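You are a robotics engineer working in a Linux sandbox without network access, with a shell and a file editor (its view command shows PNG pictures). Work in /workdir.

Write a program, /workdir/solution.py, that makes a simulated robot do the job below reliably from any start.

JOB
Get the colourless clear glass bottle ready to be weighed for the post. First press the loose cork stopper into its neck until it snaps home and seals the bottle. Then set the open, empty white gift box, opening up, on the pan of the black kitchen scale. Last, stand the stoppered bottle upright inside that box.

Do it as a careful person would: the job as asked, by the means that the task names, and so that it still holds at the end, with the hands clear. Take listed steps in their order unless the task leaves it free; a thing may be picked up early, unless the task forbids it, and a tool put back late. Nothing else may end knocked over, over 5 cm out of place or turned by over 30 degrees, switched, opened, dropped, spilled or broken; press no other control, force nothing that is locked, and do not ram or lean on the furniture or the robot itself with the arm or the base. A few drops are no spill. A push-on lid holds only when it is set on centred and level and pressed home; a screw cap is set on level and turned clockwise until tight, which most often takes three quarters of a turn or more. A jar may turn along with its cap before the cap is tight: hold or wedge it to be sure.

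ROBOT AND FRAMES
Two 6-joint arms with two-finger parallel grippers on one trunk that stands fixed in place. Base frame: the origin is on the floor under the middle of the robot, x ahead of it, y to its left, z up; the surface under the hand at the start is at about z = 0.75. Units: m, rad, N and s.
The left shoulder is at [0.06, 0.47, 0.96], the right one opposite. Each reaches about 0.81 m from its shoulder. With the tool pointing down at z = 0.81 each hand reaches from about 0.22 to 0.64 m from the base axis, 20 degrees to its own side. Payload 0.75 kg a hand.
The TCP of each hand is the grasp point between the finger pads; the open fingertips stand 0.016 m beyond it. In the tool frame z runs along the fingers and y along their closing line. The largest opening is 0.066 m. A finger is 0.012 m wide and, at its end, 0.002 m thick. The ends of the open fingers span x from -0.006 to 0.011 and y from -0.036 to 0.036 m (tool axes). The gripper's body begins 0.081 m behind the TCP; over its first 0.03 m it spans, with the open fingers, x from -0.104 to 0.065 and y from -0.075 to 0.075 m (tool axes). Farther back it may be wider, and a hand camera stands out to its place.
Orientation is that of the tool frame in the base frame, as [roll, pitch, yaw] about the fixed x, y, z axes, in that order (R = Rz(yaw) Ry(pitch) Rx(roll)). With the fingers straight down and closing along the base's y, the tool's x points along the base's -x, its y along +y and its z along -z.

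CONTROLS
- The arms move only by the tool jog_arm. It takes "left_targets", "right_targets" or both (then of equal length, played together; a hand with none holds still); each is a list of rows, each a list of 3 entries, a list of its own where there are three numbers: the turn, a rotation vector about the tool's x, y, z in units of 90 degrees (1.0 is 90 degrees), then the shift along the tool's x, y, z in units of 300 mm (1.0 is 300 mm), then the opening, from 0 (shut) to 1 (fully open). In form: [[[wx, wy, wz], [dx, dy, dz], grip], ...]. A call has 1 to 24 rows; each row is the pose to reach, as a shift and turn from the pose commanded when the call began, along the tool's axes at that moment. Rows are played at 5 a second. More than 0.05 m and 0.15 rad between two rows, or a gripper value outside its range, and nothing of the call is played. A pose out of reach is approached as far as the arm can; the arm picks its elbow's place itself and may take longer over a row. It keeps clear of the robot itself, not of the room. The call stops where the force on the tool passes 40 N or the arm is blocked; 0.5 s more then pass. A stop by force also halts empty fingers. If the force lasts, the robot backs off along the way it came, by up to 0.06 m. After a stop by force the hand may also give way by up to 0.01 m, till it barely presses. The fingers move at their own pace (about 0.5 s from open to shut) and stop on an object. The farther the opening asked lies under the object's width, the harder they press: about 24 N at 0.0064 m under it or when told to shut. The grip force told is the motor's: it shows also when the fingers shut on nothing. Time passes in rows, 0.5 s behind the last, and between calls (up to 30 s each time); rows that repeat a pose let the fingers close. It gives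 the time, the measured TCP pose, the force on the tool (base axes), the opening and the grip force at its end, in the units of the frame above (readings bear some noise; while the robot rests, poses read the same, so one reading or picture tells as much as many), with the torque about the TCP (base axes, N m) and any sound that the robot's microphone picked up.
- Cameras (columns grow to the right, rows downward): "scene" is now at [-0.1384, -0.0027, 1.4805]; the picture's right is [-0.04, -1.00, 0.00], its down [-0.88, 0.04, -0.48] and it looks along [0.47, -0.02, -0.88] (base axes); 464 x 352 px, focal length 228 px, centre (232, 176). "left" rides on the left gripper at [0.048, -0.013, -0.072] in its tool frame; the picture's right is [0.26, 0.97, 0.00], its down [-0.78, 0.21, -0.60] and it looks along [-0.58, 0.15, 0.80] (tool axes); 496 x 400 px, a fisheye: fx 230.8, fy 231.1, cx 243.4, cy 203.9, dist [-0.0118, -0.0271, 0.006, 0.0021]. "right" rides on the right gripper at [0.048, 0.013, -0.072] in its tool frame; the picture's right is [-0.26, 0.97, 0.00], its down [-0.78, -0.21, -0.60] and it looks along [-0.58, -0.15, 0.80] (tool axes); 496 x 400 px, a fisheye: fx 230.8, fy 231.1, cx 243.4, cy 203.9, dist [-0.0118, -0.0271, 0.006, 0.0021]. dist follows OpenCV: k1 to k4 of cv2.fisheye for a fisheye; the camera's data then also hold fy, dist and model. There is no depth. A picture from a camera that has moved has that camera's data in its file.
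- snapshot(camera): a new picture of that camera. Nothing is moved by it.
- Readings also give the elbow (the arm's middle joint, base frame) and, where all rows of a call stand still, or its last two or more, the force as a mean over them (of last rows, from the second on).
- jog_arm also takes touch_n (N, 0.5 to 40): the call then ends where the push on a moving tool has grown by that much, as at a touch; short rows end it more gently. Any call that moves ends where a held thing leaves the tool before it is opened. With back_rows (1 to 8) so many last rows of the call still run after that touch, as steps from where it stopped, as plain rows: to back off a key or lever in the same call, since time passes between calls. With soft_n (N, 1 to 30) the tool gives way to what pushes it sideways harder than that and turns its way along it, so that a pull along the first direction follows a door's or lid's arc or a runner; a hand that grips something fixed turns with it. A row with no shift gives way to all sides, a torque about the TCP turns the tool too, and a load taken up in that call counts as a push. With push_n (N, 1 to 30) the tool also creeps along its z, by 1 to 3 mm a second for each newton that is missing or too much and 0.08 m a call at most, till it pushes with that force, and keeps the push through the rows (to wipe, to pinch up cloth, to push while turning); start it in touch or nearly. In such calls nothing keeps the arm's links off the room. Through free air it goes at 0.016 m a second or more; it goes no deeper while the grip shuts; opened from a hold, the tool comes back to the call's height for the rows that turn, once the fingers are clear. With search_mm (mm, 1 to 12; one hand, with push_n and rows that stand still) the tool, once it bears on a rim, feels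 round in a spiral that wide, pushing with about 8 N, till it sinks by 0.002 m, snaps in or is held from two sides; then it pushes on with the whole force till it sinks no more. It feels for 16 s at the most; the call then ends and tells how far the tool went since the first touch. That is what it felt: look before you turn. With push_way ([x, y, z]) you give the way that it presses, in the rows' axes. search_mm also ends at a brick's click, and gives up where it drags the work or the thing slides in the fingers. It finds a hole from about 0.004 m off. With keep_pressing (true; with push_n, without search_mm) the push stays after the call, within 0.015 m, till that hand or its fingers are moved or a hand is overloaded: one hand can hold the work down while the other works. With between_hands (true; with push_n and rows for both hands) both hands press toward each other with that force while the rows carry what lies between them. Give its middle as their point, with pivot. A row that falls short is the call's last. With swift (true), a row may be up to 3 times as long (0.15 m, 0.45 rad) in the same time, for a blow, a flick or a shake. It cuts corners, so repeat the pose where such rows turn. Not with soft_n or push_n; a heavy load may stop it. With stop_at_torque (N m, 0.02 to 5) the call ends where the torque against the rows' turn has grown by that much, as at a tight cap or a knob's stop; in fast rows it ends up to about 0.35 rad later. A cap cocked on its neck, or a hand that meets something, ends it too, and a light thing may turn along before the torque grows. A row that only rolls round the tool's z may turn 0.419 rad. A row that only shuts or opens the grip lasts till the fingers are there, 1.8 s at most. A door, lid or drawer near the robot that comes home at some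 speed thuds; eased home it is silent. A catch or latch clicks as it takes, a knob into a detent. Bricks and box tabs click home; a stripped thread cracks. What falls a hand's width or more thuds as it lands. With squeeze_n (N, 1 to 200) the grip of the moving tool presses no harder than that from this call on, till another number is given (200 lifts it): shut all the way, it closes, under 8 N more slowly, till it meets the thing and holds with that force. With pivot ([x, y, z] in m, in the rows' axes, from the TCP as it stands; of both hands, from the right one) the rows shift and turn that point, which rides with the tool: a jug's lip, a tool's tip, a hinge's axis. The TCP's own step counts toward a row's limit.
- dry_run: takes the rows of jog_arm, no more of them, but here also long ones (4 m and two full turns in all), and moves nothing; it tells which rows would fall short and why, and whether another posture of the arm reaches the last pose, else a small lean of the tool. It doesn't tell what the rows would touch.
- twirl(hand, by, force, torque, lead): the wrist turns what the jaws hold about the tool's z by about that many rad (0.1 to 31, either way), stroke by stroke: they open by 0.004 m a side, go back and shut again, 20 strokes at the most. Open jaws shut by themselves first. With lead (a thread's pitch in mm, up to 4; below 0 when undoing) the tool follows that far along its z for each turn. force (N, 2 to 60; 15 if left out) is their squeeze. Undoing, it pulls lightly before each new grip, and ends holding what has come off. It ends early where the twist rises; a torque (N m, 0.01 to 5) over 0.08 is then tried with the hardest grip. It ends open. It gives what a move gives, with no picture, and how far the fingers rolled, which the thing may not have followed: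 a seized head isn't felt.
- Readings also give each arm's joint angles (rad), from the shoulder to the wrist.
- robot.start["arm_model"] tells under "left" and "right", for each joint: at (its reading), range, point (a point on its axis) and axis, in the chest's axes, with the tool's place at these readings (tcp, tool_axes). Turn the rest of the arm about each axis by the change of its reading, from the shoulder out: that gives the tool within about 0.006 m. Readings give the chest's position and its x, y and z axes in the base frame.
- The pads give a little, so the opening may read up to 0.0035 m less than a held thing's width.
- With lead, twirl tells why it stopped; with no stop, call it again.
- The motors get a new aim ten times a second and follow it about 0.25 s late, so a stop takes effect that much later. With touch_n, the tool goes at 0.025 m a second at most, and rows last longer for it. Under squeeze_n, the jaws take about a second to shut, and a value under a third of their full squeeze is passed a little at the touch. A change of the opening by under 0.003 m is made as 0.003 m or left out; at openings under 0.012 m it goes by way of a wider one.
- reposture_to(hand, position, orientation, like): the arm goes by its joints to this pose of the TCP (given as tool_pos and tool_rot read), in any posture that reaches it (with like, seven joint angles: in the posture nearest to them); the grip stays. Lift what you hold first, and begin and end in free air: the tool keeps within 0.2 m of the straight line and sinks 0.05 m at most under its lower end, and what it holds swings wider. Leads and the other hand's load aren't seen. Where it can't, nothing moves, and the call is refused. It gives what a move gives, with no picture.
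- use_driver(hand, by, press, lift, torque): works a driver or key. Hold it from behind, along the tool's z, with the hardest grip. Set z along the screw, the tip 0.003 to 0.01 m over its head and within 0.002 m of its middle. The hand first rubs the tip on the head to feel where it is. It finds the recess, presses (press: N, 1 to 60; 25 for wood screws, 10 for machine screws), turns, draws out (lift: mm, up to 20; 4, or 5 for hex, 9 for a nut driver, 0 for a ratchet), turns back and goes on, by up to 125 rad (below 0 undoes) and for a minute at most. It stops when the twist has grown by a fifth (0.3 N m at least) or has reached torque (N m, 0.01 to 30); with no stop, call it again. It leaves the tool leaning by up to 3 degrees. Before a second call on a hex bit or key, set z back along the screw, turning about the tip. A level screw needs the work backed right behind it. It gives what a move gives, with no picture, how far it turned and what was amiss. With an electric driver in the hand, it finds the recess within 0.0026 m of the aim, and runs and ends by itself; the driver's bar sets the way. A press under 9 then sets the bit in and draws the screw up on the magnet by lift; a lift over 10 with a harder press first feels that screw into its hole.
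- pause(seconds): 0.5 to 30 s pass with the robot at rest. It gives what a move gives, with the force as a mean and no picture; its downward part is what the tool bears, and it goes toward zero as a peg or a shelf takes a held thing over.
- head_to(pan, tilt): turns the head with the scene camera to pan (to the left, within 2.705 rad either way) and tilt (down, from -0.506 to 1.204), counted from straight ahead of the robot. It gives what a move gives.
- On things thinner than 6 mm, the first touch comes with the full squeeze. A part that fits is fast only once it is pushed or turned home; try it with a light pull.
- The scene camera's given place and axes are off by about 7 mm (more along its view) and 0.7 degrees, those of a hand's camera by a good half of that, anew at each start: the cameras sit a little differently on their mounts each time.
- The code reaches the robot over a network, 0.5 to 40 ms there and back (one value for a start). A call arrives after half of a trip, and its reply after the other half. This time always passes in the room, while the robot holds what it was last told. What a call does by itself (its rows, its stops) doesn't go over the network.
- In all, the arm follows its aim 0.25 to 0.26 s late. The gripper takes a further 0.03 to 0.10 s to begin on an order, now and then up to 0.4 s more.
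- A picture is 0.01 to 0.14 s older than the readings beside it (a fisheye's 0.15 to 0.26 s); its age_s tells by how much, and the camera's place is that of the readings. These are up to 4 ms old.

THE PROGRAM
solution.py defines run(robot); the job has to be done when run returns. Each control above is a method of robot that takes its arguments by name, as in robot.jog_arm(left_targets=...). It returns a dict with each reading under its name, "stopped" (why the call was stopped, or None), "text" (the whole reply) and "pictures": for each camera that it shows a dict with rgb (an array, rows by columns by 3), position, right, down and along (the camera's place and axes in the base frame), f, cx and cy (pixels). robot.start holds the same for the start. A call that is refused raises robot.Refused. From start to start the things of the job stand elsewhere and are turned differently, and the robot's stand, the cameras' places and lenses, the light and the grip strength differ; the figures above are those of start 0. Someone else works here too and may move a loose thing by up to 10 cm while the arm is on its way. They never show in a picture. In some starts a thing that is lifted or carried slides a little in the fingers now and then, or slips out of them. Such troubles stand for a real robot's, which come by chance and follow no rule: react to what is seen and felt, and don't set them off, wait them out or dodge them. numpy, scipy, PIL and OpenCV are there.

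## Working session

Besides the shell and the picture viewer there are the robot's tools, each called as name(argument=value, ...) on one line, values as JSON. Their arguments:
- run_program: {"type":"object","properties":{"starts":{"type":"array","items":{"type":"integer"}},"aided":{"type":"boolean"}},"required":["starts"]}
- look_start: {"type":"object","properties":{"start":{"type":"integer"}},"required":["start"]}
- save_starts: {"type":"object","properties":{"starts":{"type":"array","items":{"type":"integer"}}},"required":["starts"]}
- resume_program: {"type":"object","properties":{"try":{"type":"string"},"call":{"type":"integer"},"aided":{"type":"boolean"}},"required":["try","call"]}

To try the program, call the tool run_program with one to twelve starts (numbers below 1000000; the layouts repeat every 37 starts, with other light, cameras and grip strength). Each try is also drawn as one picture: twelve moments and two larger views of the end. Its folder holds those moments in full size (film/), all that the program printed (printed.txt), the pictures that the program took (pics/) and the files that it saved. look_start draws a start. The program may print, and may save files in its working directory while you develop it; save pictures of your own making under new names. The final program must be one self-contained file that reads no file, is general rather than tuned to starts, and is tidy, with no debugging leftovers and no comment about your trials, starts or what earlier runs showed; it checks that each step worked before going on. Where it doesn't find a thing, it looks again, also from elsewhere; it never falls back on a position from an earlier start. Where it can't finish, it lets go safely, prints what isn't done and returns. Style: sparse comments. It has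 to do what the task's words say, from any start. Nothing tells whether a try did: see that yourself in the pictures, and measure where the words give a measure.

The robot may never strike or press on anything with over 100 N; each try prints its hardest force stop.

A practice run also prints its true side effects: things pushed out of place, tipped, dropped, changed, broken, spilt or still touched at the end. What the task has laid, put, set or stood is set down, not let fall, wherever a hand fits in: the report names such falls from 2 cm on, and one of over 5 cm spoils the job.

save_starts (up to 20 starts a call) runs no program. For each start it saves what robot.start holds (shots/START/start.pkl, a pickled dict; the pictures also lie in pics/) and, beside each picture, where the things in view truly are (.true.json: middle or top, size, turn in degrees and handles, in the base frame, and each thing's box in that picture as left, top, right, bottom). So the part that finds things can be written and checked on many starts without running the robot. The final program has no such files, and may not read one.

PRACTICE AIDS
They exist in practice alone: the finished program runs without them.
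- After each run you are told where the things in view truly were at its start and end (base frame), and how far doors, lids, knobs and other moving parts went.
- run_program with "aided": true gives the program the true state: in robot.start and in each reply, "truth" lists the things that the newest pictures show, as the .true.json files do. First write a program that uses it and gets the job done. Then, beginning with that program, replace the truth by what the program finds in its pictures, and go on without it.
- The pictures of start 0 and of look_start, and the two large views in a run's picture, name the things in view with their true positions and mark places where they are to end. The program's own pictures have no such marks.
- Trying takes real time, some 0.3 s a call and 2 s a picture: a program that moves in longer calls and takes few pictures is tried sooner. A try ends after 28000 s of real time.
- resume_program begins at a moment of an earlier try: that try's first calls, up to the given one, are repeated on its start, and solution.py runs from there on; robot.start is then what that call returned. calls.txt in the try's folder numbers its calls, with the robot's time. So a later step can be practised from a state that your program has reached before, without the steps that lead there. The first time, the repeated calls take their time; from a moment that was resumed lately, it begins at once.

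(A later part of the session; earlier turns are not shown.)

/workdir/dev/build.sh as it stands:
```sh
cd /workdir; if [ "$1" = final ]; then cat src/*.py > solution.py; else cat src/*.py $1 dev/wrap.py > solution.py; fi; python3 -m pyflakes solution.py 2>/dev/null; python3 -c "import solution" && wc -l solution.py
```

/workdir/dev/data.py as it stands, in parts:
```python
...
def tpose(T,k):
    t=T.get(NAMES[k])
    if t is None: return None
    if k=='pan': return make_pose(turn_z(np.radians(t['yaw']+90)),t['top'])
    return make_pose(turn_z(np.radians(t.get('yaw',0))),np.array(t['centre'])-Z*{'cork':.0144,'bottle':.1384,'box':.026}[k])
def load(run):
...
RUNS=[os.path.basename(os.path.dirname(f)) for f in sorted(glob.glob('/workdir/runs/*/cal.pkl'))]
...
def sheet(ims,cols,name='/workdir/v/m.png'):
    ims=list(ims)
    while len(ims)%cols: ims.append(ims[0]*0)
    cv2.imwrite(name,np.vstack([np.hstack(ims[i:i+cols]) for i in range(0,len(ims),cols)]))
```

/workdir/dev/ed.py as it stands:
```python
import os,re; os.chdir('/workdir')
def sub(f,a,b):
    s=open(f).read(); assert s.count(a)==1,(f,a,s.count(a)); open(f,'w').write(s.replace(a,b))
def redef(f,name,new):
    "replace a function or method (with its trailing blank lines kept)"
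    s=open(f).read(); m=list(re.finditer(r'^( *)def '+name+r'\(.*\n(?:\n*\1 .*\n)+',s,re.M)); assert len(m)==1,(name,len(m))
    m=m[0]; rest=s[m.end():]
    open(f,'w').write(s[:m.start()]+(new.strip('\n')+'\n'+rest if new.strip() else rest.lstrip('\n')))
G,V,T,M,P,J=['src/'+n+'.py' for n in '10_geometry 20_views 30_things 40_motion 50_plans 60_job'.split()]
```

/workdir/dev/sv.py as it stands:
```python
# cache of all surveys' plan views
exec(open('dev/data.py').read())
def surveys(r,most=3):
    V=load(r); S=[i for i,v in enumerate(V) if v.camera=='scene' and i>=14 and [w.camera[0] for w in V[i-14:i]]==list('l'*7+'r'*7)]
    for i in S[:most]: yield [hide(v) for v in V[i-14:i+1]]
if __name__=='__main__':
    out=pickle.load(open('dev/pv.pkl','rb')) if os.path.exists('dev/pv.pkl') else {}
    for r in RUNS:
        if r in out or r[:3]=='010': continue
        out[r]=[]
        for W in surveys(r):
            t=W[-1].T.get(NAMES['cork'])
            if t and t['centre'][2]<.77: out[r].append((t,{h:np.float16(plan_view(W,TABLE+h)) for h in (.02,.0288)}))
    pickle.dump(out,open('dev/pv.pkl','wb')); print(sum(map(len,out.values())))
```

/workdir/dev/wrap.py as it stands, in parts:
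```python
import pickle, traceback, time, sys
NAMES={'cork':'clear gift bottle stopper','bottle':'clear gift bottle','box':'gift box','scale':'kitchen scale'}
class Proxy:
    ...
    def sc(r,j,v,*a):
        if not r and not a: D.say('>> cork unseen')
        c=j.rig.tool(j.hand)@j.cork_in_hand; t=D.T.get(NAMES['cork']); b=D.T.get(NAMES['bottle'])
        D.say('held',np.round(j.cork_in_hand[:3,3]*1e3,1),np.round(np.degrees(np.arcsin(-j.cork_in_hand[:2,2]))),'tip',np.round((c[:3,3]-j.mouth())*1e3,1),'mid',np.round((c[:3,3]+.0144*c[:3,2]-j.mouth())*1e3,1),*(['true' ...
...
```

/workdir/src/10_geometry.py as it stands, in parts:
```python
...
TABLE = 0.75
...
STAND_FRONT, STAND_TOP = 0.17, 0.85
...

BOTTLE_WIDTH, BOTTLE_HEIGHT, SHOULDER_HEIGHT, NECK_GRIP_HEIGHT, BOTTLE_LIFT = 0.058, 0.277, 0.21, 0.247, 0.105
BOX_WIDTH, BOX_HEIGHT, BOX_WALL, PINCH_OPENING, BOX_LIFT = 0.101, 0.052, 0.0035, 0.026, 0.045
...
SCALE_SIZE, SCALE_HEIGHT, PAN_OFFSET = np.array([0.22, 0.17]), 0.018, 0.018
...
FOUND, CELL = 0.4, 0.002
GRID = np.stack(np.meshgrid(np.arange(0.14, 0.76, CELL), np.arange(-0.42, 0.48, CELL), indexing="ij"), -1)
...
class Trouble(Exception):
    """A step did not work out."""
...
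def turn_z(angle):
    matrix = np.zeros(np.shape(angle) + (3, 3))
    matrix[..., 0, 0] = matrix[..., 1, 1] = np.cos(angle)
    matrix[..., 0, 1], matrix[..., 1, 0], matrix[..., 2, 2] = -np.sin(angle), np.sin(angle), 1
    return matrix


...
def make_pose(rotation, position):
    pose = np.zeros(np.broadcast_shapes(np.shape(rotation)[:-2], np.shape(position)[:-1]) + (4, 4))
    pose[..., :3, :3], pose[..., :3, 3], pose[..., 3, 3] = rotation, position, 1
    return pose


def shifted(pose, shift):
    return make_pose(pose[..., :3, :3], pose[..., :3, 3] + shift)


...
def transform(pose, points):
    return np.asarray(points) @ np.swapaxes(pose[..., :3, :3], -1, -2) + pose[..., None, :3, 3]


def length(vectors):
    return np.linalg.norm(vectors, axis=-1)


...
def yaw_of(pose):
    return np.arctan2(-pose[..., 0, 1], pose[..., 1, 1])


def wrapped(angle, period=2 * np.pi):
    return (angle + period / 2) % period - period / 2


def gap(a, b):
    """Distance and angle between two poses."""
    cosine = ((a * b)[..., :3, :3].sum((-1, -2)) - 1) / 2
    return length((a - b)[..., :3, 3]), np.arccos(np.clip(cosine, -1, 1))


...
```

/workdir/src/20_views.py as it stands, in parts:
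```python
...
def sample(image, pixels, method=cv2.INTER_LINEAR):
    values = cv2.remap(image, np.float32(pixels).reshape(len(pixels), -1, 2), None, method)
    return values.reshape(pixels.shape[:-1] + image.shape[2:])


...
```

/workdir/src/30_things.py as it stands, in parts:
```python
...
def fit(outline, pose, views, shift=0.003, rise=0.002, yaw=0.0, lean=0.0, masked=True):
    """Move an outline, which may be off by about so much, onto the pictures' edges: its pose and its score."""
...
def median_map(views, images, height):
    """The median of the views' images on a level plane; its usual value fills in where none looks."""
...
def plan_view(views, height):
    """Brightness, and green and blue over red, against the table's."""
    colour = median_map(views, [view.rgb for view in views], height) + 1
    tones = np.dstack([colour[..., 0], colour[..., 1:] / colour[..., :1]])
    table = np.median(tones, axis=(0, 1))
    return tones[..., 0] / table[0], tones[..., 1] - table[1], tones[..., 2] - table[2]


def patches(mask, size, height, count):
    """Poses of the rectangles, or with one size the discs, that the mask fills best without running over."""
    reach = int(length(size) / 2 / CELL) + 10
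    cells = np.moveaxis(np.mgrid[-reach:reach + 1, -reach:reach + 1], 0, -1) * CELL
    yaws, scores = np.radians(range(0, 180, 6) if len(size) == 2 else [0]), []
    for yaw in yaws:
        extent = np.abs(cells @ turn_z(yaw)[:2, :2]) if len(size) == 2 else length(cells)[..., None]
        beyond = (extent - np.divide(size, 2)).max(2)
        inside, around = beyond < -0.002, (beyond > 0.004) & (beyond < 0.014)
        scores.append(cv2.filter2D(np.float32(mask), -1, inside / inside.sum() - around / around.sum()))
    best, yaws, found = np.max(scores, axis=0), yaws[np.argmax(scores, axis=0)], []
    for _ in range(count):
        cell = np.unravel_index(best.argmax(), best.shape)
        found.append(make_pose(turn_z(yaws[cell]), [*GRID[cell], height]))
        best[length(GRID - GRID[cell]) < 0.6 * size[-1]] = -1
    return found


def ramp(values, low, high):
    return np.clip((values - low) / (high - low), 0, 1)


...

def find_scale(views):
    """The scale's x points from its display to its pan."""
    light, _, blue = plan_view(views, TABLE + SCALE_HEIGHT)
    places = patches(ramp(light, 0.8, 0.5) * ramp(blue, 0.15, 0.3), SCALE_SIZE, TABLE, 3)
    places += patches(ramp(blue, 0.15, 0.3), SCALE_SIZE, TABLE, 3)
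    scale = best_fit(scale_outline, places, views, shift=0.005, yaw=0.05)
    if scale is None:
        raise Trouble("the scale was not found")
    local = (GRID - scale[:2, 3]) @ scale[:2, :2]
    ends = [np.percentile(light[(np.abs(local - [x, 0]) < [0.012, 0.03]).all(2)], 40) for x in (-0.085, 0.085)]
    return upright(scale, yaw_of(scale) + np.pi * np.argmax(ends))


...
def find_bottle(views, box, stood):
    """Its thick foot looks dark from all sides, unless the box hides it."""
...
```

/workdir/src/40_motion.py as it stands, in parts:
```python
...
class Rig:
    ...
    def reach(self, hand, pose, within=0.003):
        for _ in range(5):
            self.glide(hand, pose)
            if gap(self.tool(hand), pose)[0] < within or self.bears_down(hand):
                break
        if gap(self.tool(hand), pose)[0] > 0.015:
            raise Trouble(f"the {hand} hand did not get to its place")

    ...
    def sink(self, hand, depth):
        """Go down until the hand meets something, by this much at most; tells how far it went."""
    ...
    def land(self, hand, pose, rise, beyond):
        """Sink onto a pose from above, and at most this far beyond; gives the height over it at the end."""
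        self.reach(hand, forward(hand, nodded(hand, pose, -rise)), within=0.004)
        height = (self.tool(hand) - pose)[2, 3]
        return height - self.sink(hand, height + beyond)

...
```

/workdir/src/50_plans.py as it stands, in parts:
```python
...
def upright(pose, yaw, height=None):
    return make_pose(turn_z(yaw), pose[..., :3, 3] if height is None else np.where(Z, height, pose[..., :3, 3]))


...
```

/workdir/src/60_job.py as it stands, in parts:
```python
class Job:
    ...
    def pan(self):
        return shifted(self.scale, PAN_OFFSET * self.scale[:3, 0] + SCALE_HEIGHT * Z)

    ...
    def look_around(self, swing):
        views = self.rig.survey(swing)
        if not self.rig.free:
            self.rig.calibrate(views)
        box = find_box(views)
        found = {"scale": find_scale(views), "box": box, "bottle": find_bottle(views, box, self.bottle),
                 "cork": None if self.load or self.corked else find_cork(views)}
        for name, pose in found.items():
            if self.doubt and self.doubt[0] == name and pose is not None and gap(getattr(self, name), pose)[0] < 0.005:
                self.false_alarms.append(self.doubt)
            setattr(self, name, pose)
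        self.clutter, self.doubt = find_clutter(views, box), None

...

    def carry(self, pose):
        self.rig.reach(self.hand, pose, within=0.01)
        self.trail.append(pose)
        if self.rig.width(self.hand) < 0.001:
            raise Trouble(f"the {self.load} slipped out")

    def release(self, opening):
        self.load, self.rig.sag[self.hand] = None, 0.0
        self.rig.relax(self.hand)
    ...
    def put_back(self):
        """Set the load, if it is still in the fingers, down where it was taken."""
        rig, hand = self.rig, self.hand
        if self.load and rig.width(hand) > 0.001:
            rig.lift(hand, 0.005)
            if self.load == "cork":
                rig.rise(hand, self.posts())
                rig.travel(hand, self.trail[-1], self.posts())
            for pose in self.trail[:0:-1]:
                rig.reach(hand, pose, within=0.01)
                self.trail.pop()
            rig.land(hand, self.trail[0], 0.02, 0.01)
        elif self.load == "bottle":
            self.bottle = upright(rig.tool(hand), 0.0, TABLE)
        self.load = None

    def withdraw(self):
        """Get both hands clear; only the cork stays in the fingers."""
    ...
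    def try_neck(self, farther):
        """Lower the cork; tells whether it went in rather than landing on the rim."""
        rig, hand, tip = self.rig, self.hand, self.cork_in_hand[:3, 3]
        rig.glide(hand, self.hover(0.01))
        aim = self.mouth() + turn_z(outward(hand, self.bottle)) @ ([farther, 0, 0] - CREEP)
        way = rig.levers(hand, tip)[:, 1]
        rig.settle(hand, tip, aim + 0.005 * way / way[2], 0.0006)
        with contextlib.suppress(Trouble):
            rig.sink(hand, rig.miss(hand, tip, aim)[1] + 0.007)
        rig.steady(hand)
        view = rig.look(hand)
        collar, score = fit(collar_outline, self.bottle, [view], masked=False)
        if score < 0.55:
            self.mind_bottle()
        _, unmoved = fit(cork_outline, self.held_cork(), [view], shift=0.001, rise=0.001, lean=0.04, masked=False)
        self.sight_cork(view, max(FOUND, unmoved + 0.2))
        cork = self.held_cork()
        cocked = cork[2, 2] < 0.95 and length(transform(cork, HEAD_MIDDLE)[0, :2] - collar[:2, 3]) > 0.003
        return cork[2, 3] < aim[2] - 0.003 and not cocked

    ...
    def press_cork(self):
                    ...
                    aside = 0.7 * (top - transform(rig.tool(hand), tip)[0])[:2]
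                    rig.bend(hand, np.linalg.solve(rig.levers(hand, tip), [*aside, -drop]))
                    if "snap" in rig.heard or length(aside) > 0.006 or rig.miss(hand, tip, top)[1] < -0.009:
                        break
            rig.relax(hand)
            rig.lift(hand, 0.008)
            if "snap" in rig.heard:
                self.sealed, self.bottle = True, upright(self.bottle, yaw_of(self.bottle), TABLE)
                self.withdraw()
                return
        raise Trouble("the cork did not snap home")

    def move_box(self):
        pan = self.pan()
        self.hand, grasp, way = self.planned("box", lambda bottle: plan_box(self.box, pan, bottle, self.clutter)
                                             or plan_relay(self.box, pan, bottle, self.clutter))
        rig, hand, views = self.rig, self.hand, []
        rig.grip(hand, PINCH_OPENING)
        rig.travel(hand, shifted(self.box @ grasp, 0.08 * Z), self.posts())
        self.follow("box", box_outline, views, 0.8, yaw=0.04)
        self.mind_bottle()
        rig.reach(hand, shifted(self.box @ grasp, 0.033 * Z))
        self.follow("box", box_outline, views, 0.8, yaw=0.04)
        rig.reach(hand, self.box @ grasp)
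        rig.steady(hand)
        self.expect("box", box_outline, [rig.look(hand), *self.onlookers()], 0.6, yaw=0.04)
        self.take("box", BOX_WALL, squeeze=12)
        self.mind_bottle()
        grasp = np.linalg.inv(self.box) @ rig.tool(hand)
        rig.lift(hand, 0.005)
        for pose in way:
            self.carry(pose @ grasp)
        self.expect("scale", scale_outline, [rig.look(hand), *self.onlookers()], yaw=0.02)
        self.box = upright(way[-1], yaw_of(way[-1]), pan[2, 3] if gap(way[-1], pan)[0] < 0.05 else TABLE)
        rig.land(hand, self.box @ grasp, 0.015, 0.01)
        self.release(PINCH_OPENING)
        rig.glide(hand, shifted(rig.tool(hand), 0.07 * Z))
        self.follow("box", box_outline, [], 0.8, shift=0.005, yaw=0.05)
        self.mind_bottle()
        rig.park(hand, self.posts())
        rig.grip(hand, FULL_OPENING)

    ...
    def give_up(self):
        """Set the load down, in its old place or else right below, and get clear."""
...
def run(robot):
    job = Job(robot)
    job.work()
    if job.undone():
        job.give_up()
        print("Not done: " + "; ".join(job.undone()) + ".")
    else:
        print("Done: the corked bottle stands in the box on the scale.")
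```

```bash
cd /workdir && for s in 57 66; do grep -B3 -A1 "TROUBLE" runs/022_start$s/dev.txt | cut -c1-170; grep "found box" runs/022_start$s/dev.txt; done; grep -B3 -A8 "TROUBLE" runs/022_start67/dev.txt | cut -c1-170;  grep -B5 -A3 "TROUBLE" runs/022_start65/dev.txt | cut -c1-220
```

```text
[143] bottle expect sl s=0.55 [0.2413, 0.0585, 0.7516] d [0.8, 0.6, 1.6] 0 [0.244, 0.057, 0.888] 0
[145] reach r [0.4598, 0.077, 0.8289] ld [-2, -3, -10] F [-2, -1, 5] 0.026 
[147] box expect r s=0.77 [0.5137, 0.077, 0.7488] d [1.9, 3.4, -1.3] 1 [0.514, 0.074, 0.776] 0
[147] TROUBLE the box is not where it was
[147] == withdraw 0
[51] found box [0.5128, 0.0751, 0.7508] 3 [0.514, 0.074, 0.776]
[197] found box [0.5124, 0.0745, 0.7509] 3 [0.514, 0.074, 0.776]
[181] plan relay left 30
[182] grip l [0.4043, 0.3618, 1.1293] ld [-6, -4, 7] F [13, -2, 6] 0.026 
[185] box expect l s=0.18 [0.4686, 0.1334, 0.7537] d [5.3, -5.7, 3.1] 2 [0.508, 0.069, 0.776] 0
[185] TROUBLE the box is not where it was
[185] == withdraw 0
[51] found box [0.4633, 0.1392, 0.7506] 2 [0.463, 0.14, 0.776]
[235] found box [0.5077, 0.0686, 0.7507] 3 [0.508, 0.069, 0.776]
[51] calibrated 0.7388
[51] found box [0.4791, 0.0524, 0.75] 1 [0.476, 0.05, 0.776]
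[51] found scale [0.3527, -0.1291, 0.7479] 0 [0.35, -0.13, 0.759]
[51] TROUBLE the bottle was not found
[51] == withdraw 0
[51] == put_back 0
[52] grip l [0.402, 0.3634, 1.1315] ld [-3, -2, 2] F [2, 0, 0] 0.0659 
[53] == look_around 96
[100] found box [0.4796, 0.0524, 0.7499] 2 [0.476, 0.05, 0.776]
[100] found scale [0.3527, -0.1288, 0.7483] 0 [0.35, -0.13, 0.759]
[100] found bottle [0.2464, 0.1762, 0.7502] 0 [0.245, 0.174, 0.888]
[100] found cork [0.3219, 0.172, 0.75] 0 [0.32, 0.17, 0.764]
[127] bend l [0.3175, 0.0758, 1.0593] ld [0, 0, -24] F [8, -13, 27] 0.0123 
[128] bend l [0.3178, 0.0761, 1.058] ld [-1, 1, -28] F [0, -1, 21] 0.0123 
[129] bend l [0.3178, 0.0761, 1.0568] ld [-1, 1, -32] F [3, -6, 27] 0.0123 
[130] bend l [0.3176, 0.0765, 1.0553] ld [-1, 1, -35] F [4, -5, 29] 0.0123 
[131] >> ['heard: snap', 'stopped in row 1 (left hand): the force on the tool passed its limit at 40 N (the readings are from after the stop); the commanded pose is now the measured one'] stopped in row 1 (left hand): th
[132] TROUBLE stopped in row 1 (left hand): the force on the tool passed its limit at 40 N (the readings are from after the stop)
[138] == withdraw 184
[138] == put_back 184
[140] grip l [0.3171, 0.0768, 1.1132] ld [-3, 5, 20] F [15, -24, 14] 0.066 
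```

```bash
cd /workdir && cat > dev/sd.py <<'E'
from sv import *
out=pickle.load(open('dev/sd.pkl','rb')) if os.path.exists('dev/sd.pkl') else {}
for r in RUNS:
    if r in out or r[:3]=='010': continue
    out[r]=[]
    try:
      for W in surveys(r,4):
        T=W[-1].T; pan=tpose(T,'pan'); sc=T.get('kitchen scale')
        if pan is None or sc is None: continue
        d=pan[:2,3]-sc['centre'][:2]; P=make_pose(turn_z(np.arctan2(d[1],d[0])),[*sc['centre'][:2],TABLE+SCALE_HEIGHT])
        yaw=yaw_of(P)+wrapped(yaw_of(pan)-yaw_of(P),np.pi/2); P=upright(P,yaw)
        g=np.stack(np.meshgrid(np.arange(-.12,.12,.002),np.arange(-.096,.096,.002),[0],indexing='ij'),-1)[:,:,0]
        pts=transform(P,g); pv=np.float32(np.dstack(plan_view(W,TABLE+SCALE_HEIGHT)))
        out[r].append(sample(pv,(pts[...,:2]-GRID[0,0])[...,::-1]/CELL))
    except Exception as e: print(r,e)
pickle.dump(out,open('dev/sd.pkl','wb'))
ims=[];rows=[]
for r,L in out.items():
    for i,m in enumerate(L):
        g=np.stack(np.meshgrid(np.arange(-.12,.12,.002),np.arange(-.096,.096,.002),indexing='ij'),-1)
        e=[np.percentile(m[...,0][(np.abs(g-[x,0])<[.012,.03]).all(2)],40) for x in (-.085,.085)]
        im=cv2.cvtColor(np.uint8(np.clip(m[::-1,::-1,0]*200,0,255)),cv2.COLOR_GRAY2BGR); cv2.putText(im,r[:3]+'.'+r[9:]+'.%d'%i,(1,9),0,.3,(0,255,255))
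        rows.append((e[0]-e[1],r,i,e,im))
rows.sort(key=lambda x:x[0])
for x in rows[:10]: print(x[1],x[2],np.round(x[3],2).tolist())
print(len(rows)); sheet([x[4] for x in rows[:24]]+[x[4] for x in rows[24::5]][:24],12)
E
python3 dev/sd.py
```

```text
020_start16 3 [0.7599999904632568, 0.9800000190734863]
016_start16 3 [0.7900000214576721, 0.9700000286102295]
020_start16 2 [0.7900000214576721, 0.9599999785423279]
020_start16 1 [0.7900000214576721, 0.9599999785423279]
016_start16 2 [0.8500000238418579, 0.949999988079071]
020_start28 3 [0.8700000047683716, 0.9599999785423279]
016_start16 1 [0.8500000238418579, 0.9200000166893005]
020_start28 2 [0.949999988079071, 0.9800000190734863]
022_start63 1 [0.949999988079071, 0.9700000286102295]
016_start7 2 [0.8100000023841858, 0.8100000023841858]
129
```

View /workdir/v/m.png

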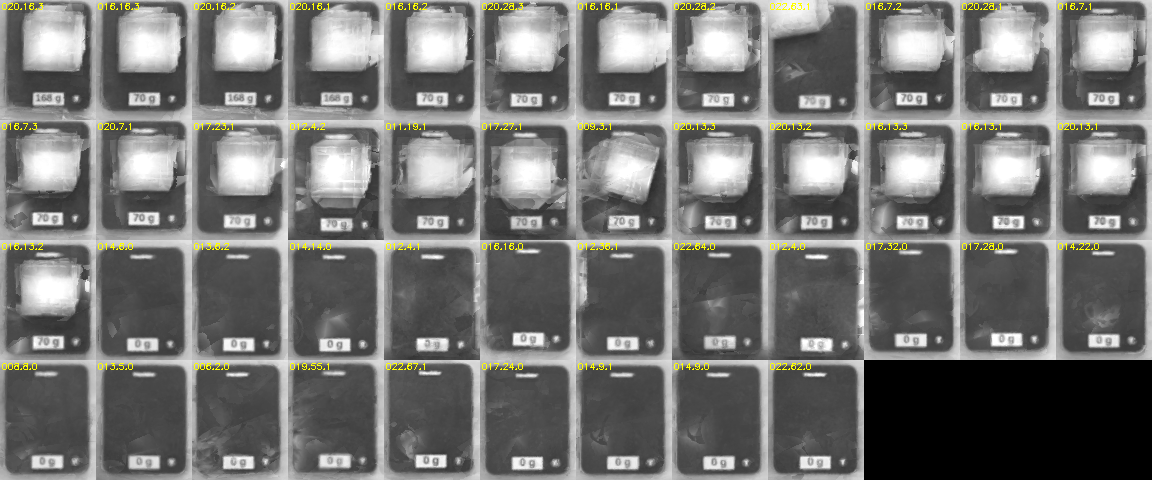

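```bash
cd /workdir && cat > /tmp/e.py <<'E'
exec(open('/workdir/dev/ed.py').read())
sub(T,'''def find_scale(views):
    """The scale's x points from its display to its pan."""''','''def find_scale(views, before):
    """The scale's x points from its bright display to its pan; once known, it is kept, as the box is bright too."""''')
sub(T,'''    local = (GRID - scale[:2, 3]) @ scale[:2, :2]
''','''    if before is not None:
        return upright(scale, yaw_of(before) + wrapped(yaw_of(scale) - yaw_of(before), np.pi))
    local = (GRID - scale[:2, 3]) @ scale[:2, :2]
''')
sub(J,'''"scale": find_scale(views), "box": box, "bottle": find_bottle(views, box, self.bottle),
''','''"scale": find_scale(views, self.scale), "box": box, "bottle": find_bottle(views, box, self.bottle),
''')
sub(G,'0.247, 0.105','0.247, 0.12')
sub(J,'''            rig.land(hand, self.trail[0], 0.02, 0.01)
''','''            for slide in (0.03, 0.0):
                if rig.land(hand, shifted(self.trail[0], slide * Z), 0.025, 0.01) > -0.007:
                    break
''')
redef(J,'carry','''
    def carry(self, pose):
        width = self.rig.width(self.hand)
        self.rig.reach(self.hand, pose, within=0.01)
        self.trail.append(pose)
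        if self.rig.width(self.hand) < max(0.001, width - 0.003):
            raise Trouble(f"the {self.load} slipped")
''')
s=open(J).read(); s=s.replace('box_outline, views, 0.8,','box_outline, views, 0.6,').replace('box_outline, [], 0.8,','box_outline, [], 0.6,'); open(J,'w').write(s)
redef(J,'give_up','''
    def retreat(self, keep_cork=True):
        """Withdraw; a load that cannot be brought back to its place is set down right below."""
        for _ in range(3):
            with contextlib.suppress(Trouble):
                if not keep_cork:
                    self.put_back()
                return self.withdraw()
        if self.load:
            self.load = None
            self.rig.sink(self.hand, 0.4)
        return self.withdraw()
''')
sub(J,'''                self.withdraw()
                self.look_around(swing)''','''                self.retreat()
                self.look_around(swing)''')
sub(J,'''        job.give_up()
''','''        with contextlib.suppress(Trouble):
            job.retreat(keep_cork=False)
''')
E
python3 /tmp/e.py
grep -h "box expect" runs/0{12,13,14,15,17,19,22}*/dev.txt | awk '{print $4, $5}' | sed 's/s=//' | sort -k2 -n | head -30 | tr '\n' ';'
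cat > dev/fb.py <<'E'
from sv import *
for r in sys.argv[1:]:
  for W in surveys(r,2):
    B=tpose(W[-1].T,'bottle'); light,_,blue=plan_view(W,TABLE+.008); m=ramp(light,.9,.55)*ramp(blue,.5,.3)
    P=patches(m,[BOTTLE_WIDTH]*2,TABLE,30); d=[gap(p,B)[0] for p in P]; print(r,np.argmin(d),round(min(d),4),fit(bottle_outline,B,W,yaw=.1)[1], np.degrees(wrapped(yaw_of(P[np.argmin(d)])-yaw_of(B),np.pi/2)))
    cv2.imwrite('v/m.png',np.hstack([np.uint8(median_map(W,[v.rgb for v in W],TABLE+.008))[::-1,::-1,::-1],cv2.cvtColor(np.uint8(m*255)[::-1,::-1].copy(),8)])); break
E
python3 dev/fb.py 022_start67
```

```text
r 0.05;sl 0.11;r 0.13;l 0.18;r 0.18;l 0.19;r 0.21;l 0.29;lsr 0.65;rsl 0.65;rsl 0.69;rsl 0.70;rsl 0.71;rsl 0.72;lsr 0.73;lsr 0.75;lsr 0.75;lsr 0.76;lsr 0.77;lsr 0.77;r 0.77;lsr 0.78;rsl 0.78;rsl 0.78;rsl 0.79;rsl 0.79;rsl 0.79;rsl 0.80;r 0.81;rsl 0.81;022_start67 8 0.0064 0.6907724719313523 -11.000000000000004
```

View /workdir/v/m.png

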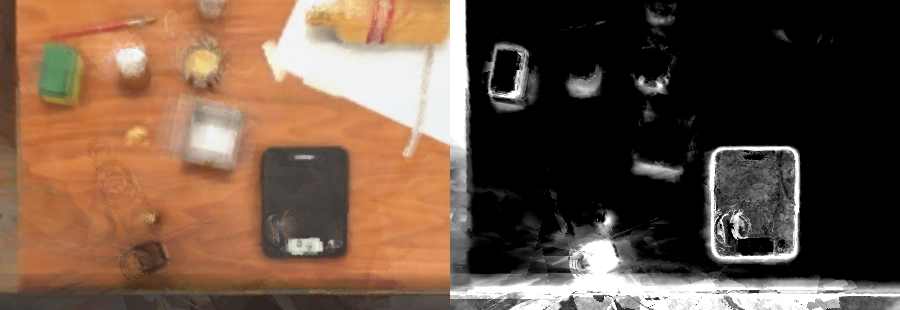

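```bash
cd /workdir && cat > dev/fb2.py <<'E'
from sv import *
out=pickle.load(open('dev/fb.pkl','rb')) if os.path.exists('dev/fb.pkl') else {}
t0=time.time()
for r in RUNS:
    if r in out or r[:3]=='010' or time.time()-t0>480: continue
    out[r]=[]
    for W in surveys(r,2):
        t=W[-1].T.get(NAMES['bottle'])
        if t and abs(t['centre'][2]-.888)<.003: out[r].append((t,np.float16(plan_view(W,TABLE+.008))))
pickle.dump(out,open('dev/fb.pkl','wb'))
from collections import Counter
for name,f in dict(old=lambda m:m,cut=lambda m:m*(GRID[...,0]>STAND_FRONT+.02)).items():
    R=[];D=[]
    for r,L in out.items():
        for t,(light,_,blue) in L:
            P=patches(f(ramp(np.float32(light),.9,.55)*ramp(np.float32(blue),.5,.3)),[BOTTLE_WIDTH]*2,TABLE,20); d=[length(p[:2,3]-t['centre'][:2]) for p in P]; R.append(int(np.argmin(d))); D.append(min(d))
            if R[-1]>3: print(name,r,R[-1],[np.round(p[:2,3],2).tolist() for p in P[:R[-1]+1]])
    print(name,sorted(Counter(R).items()),np.sort(D)[-6:]*1e3)
E
python3 dev/fb2.py | cut -c1-220
```

```text
old 022_start67 8 [[0.72, 0.48], [0.76, 0.48], [0.69, 0.48], [0.65, 0.48], [0.48, 0.48], [0.61, 0.48], [0.52, 0.48], [0.55, 0.48], [0.25, 0.18]]
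old 022_start67 7 [[0.75, 0.48], [0.7, 0.48], [0.66, 0.48], [0.63, 0.48], [0.59, 0.48], [0.5, 0.48], [0.56, 0.48], [0.25, 0.18]]
old [(0, 87), (1, 6), (3, 1), (7, 1), (8, 1)] [ 8.1  8.1  9.4 11.7 11.7 13.2]
cut 013_start25 5 [[0.22, 0.15], [0.59, 0.26], [0.27, -0.14], [0.26, -0.02], [0.43, -0.01], [0.26, 0.15]]
cut 013_start25 4 [[0.22, 0.15], [0.27, -0.14], [0.27, -0.02], [0.59, 0.26], [0.26, 0.16]]
cut 022_start67 9 [[0.72, 0.48], [0.76, 0.48], [0.69, 0.48], [0.65, 0.48], [0.48, 0.48], [0.61, 0.48], [0.22, 0.17], [0.52, 0.48], [0.55, 0.48], [0.25, 0.18]]
cut 022_start67 8 [[0.75, 0.48], [0.7, 0.48], [0.66, 0.48], [0.63, 0.48], [0.59, 0.48], [0.5, 0.48], [0.22, 0.18], [0.56, 0.48], [0.25, 0.18]]
cut [(0, 85), (1, 5), (2, 2), (4, 1), (5, 1), (8, 1), (9, 1)] [12.2 13.2 13.9 14.1 16.5 17.1]
```

```bash
cd /workdir && cat > /tmp/e.py <<'E'
exec(open('/workdir/dev/ed.py').read())
sub(T,'''        scores.append(cv2.filter2D(np.float32(mask), -1, inside / inside.sum() - around / around.sum()))
''','''        kernel = inside / inside.sum() - around / around.sum()
        scores.append(cv2.filter2D(np.float32(mask), -1, kernel, borderType=cv2.BORDER_REPLICATE))
''')
E
python3 /tmp/e.py; python3 dev/fb2.py | grep old | cut -c1-220; sh dev/build.sh
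```

```text
old [(0, 91), (1, 4), (3, 1)] [ 8.1  8.1  9.4 11.7 11.7 13.2]
1463 solution.py
```

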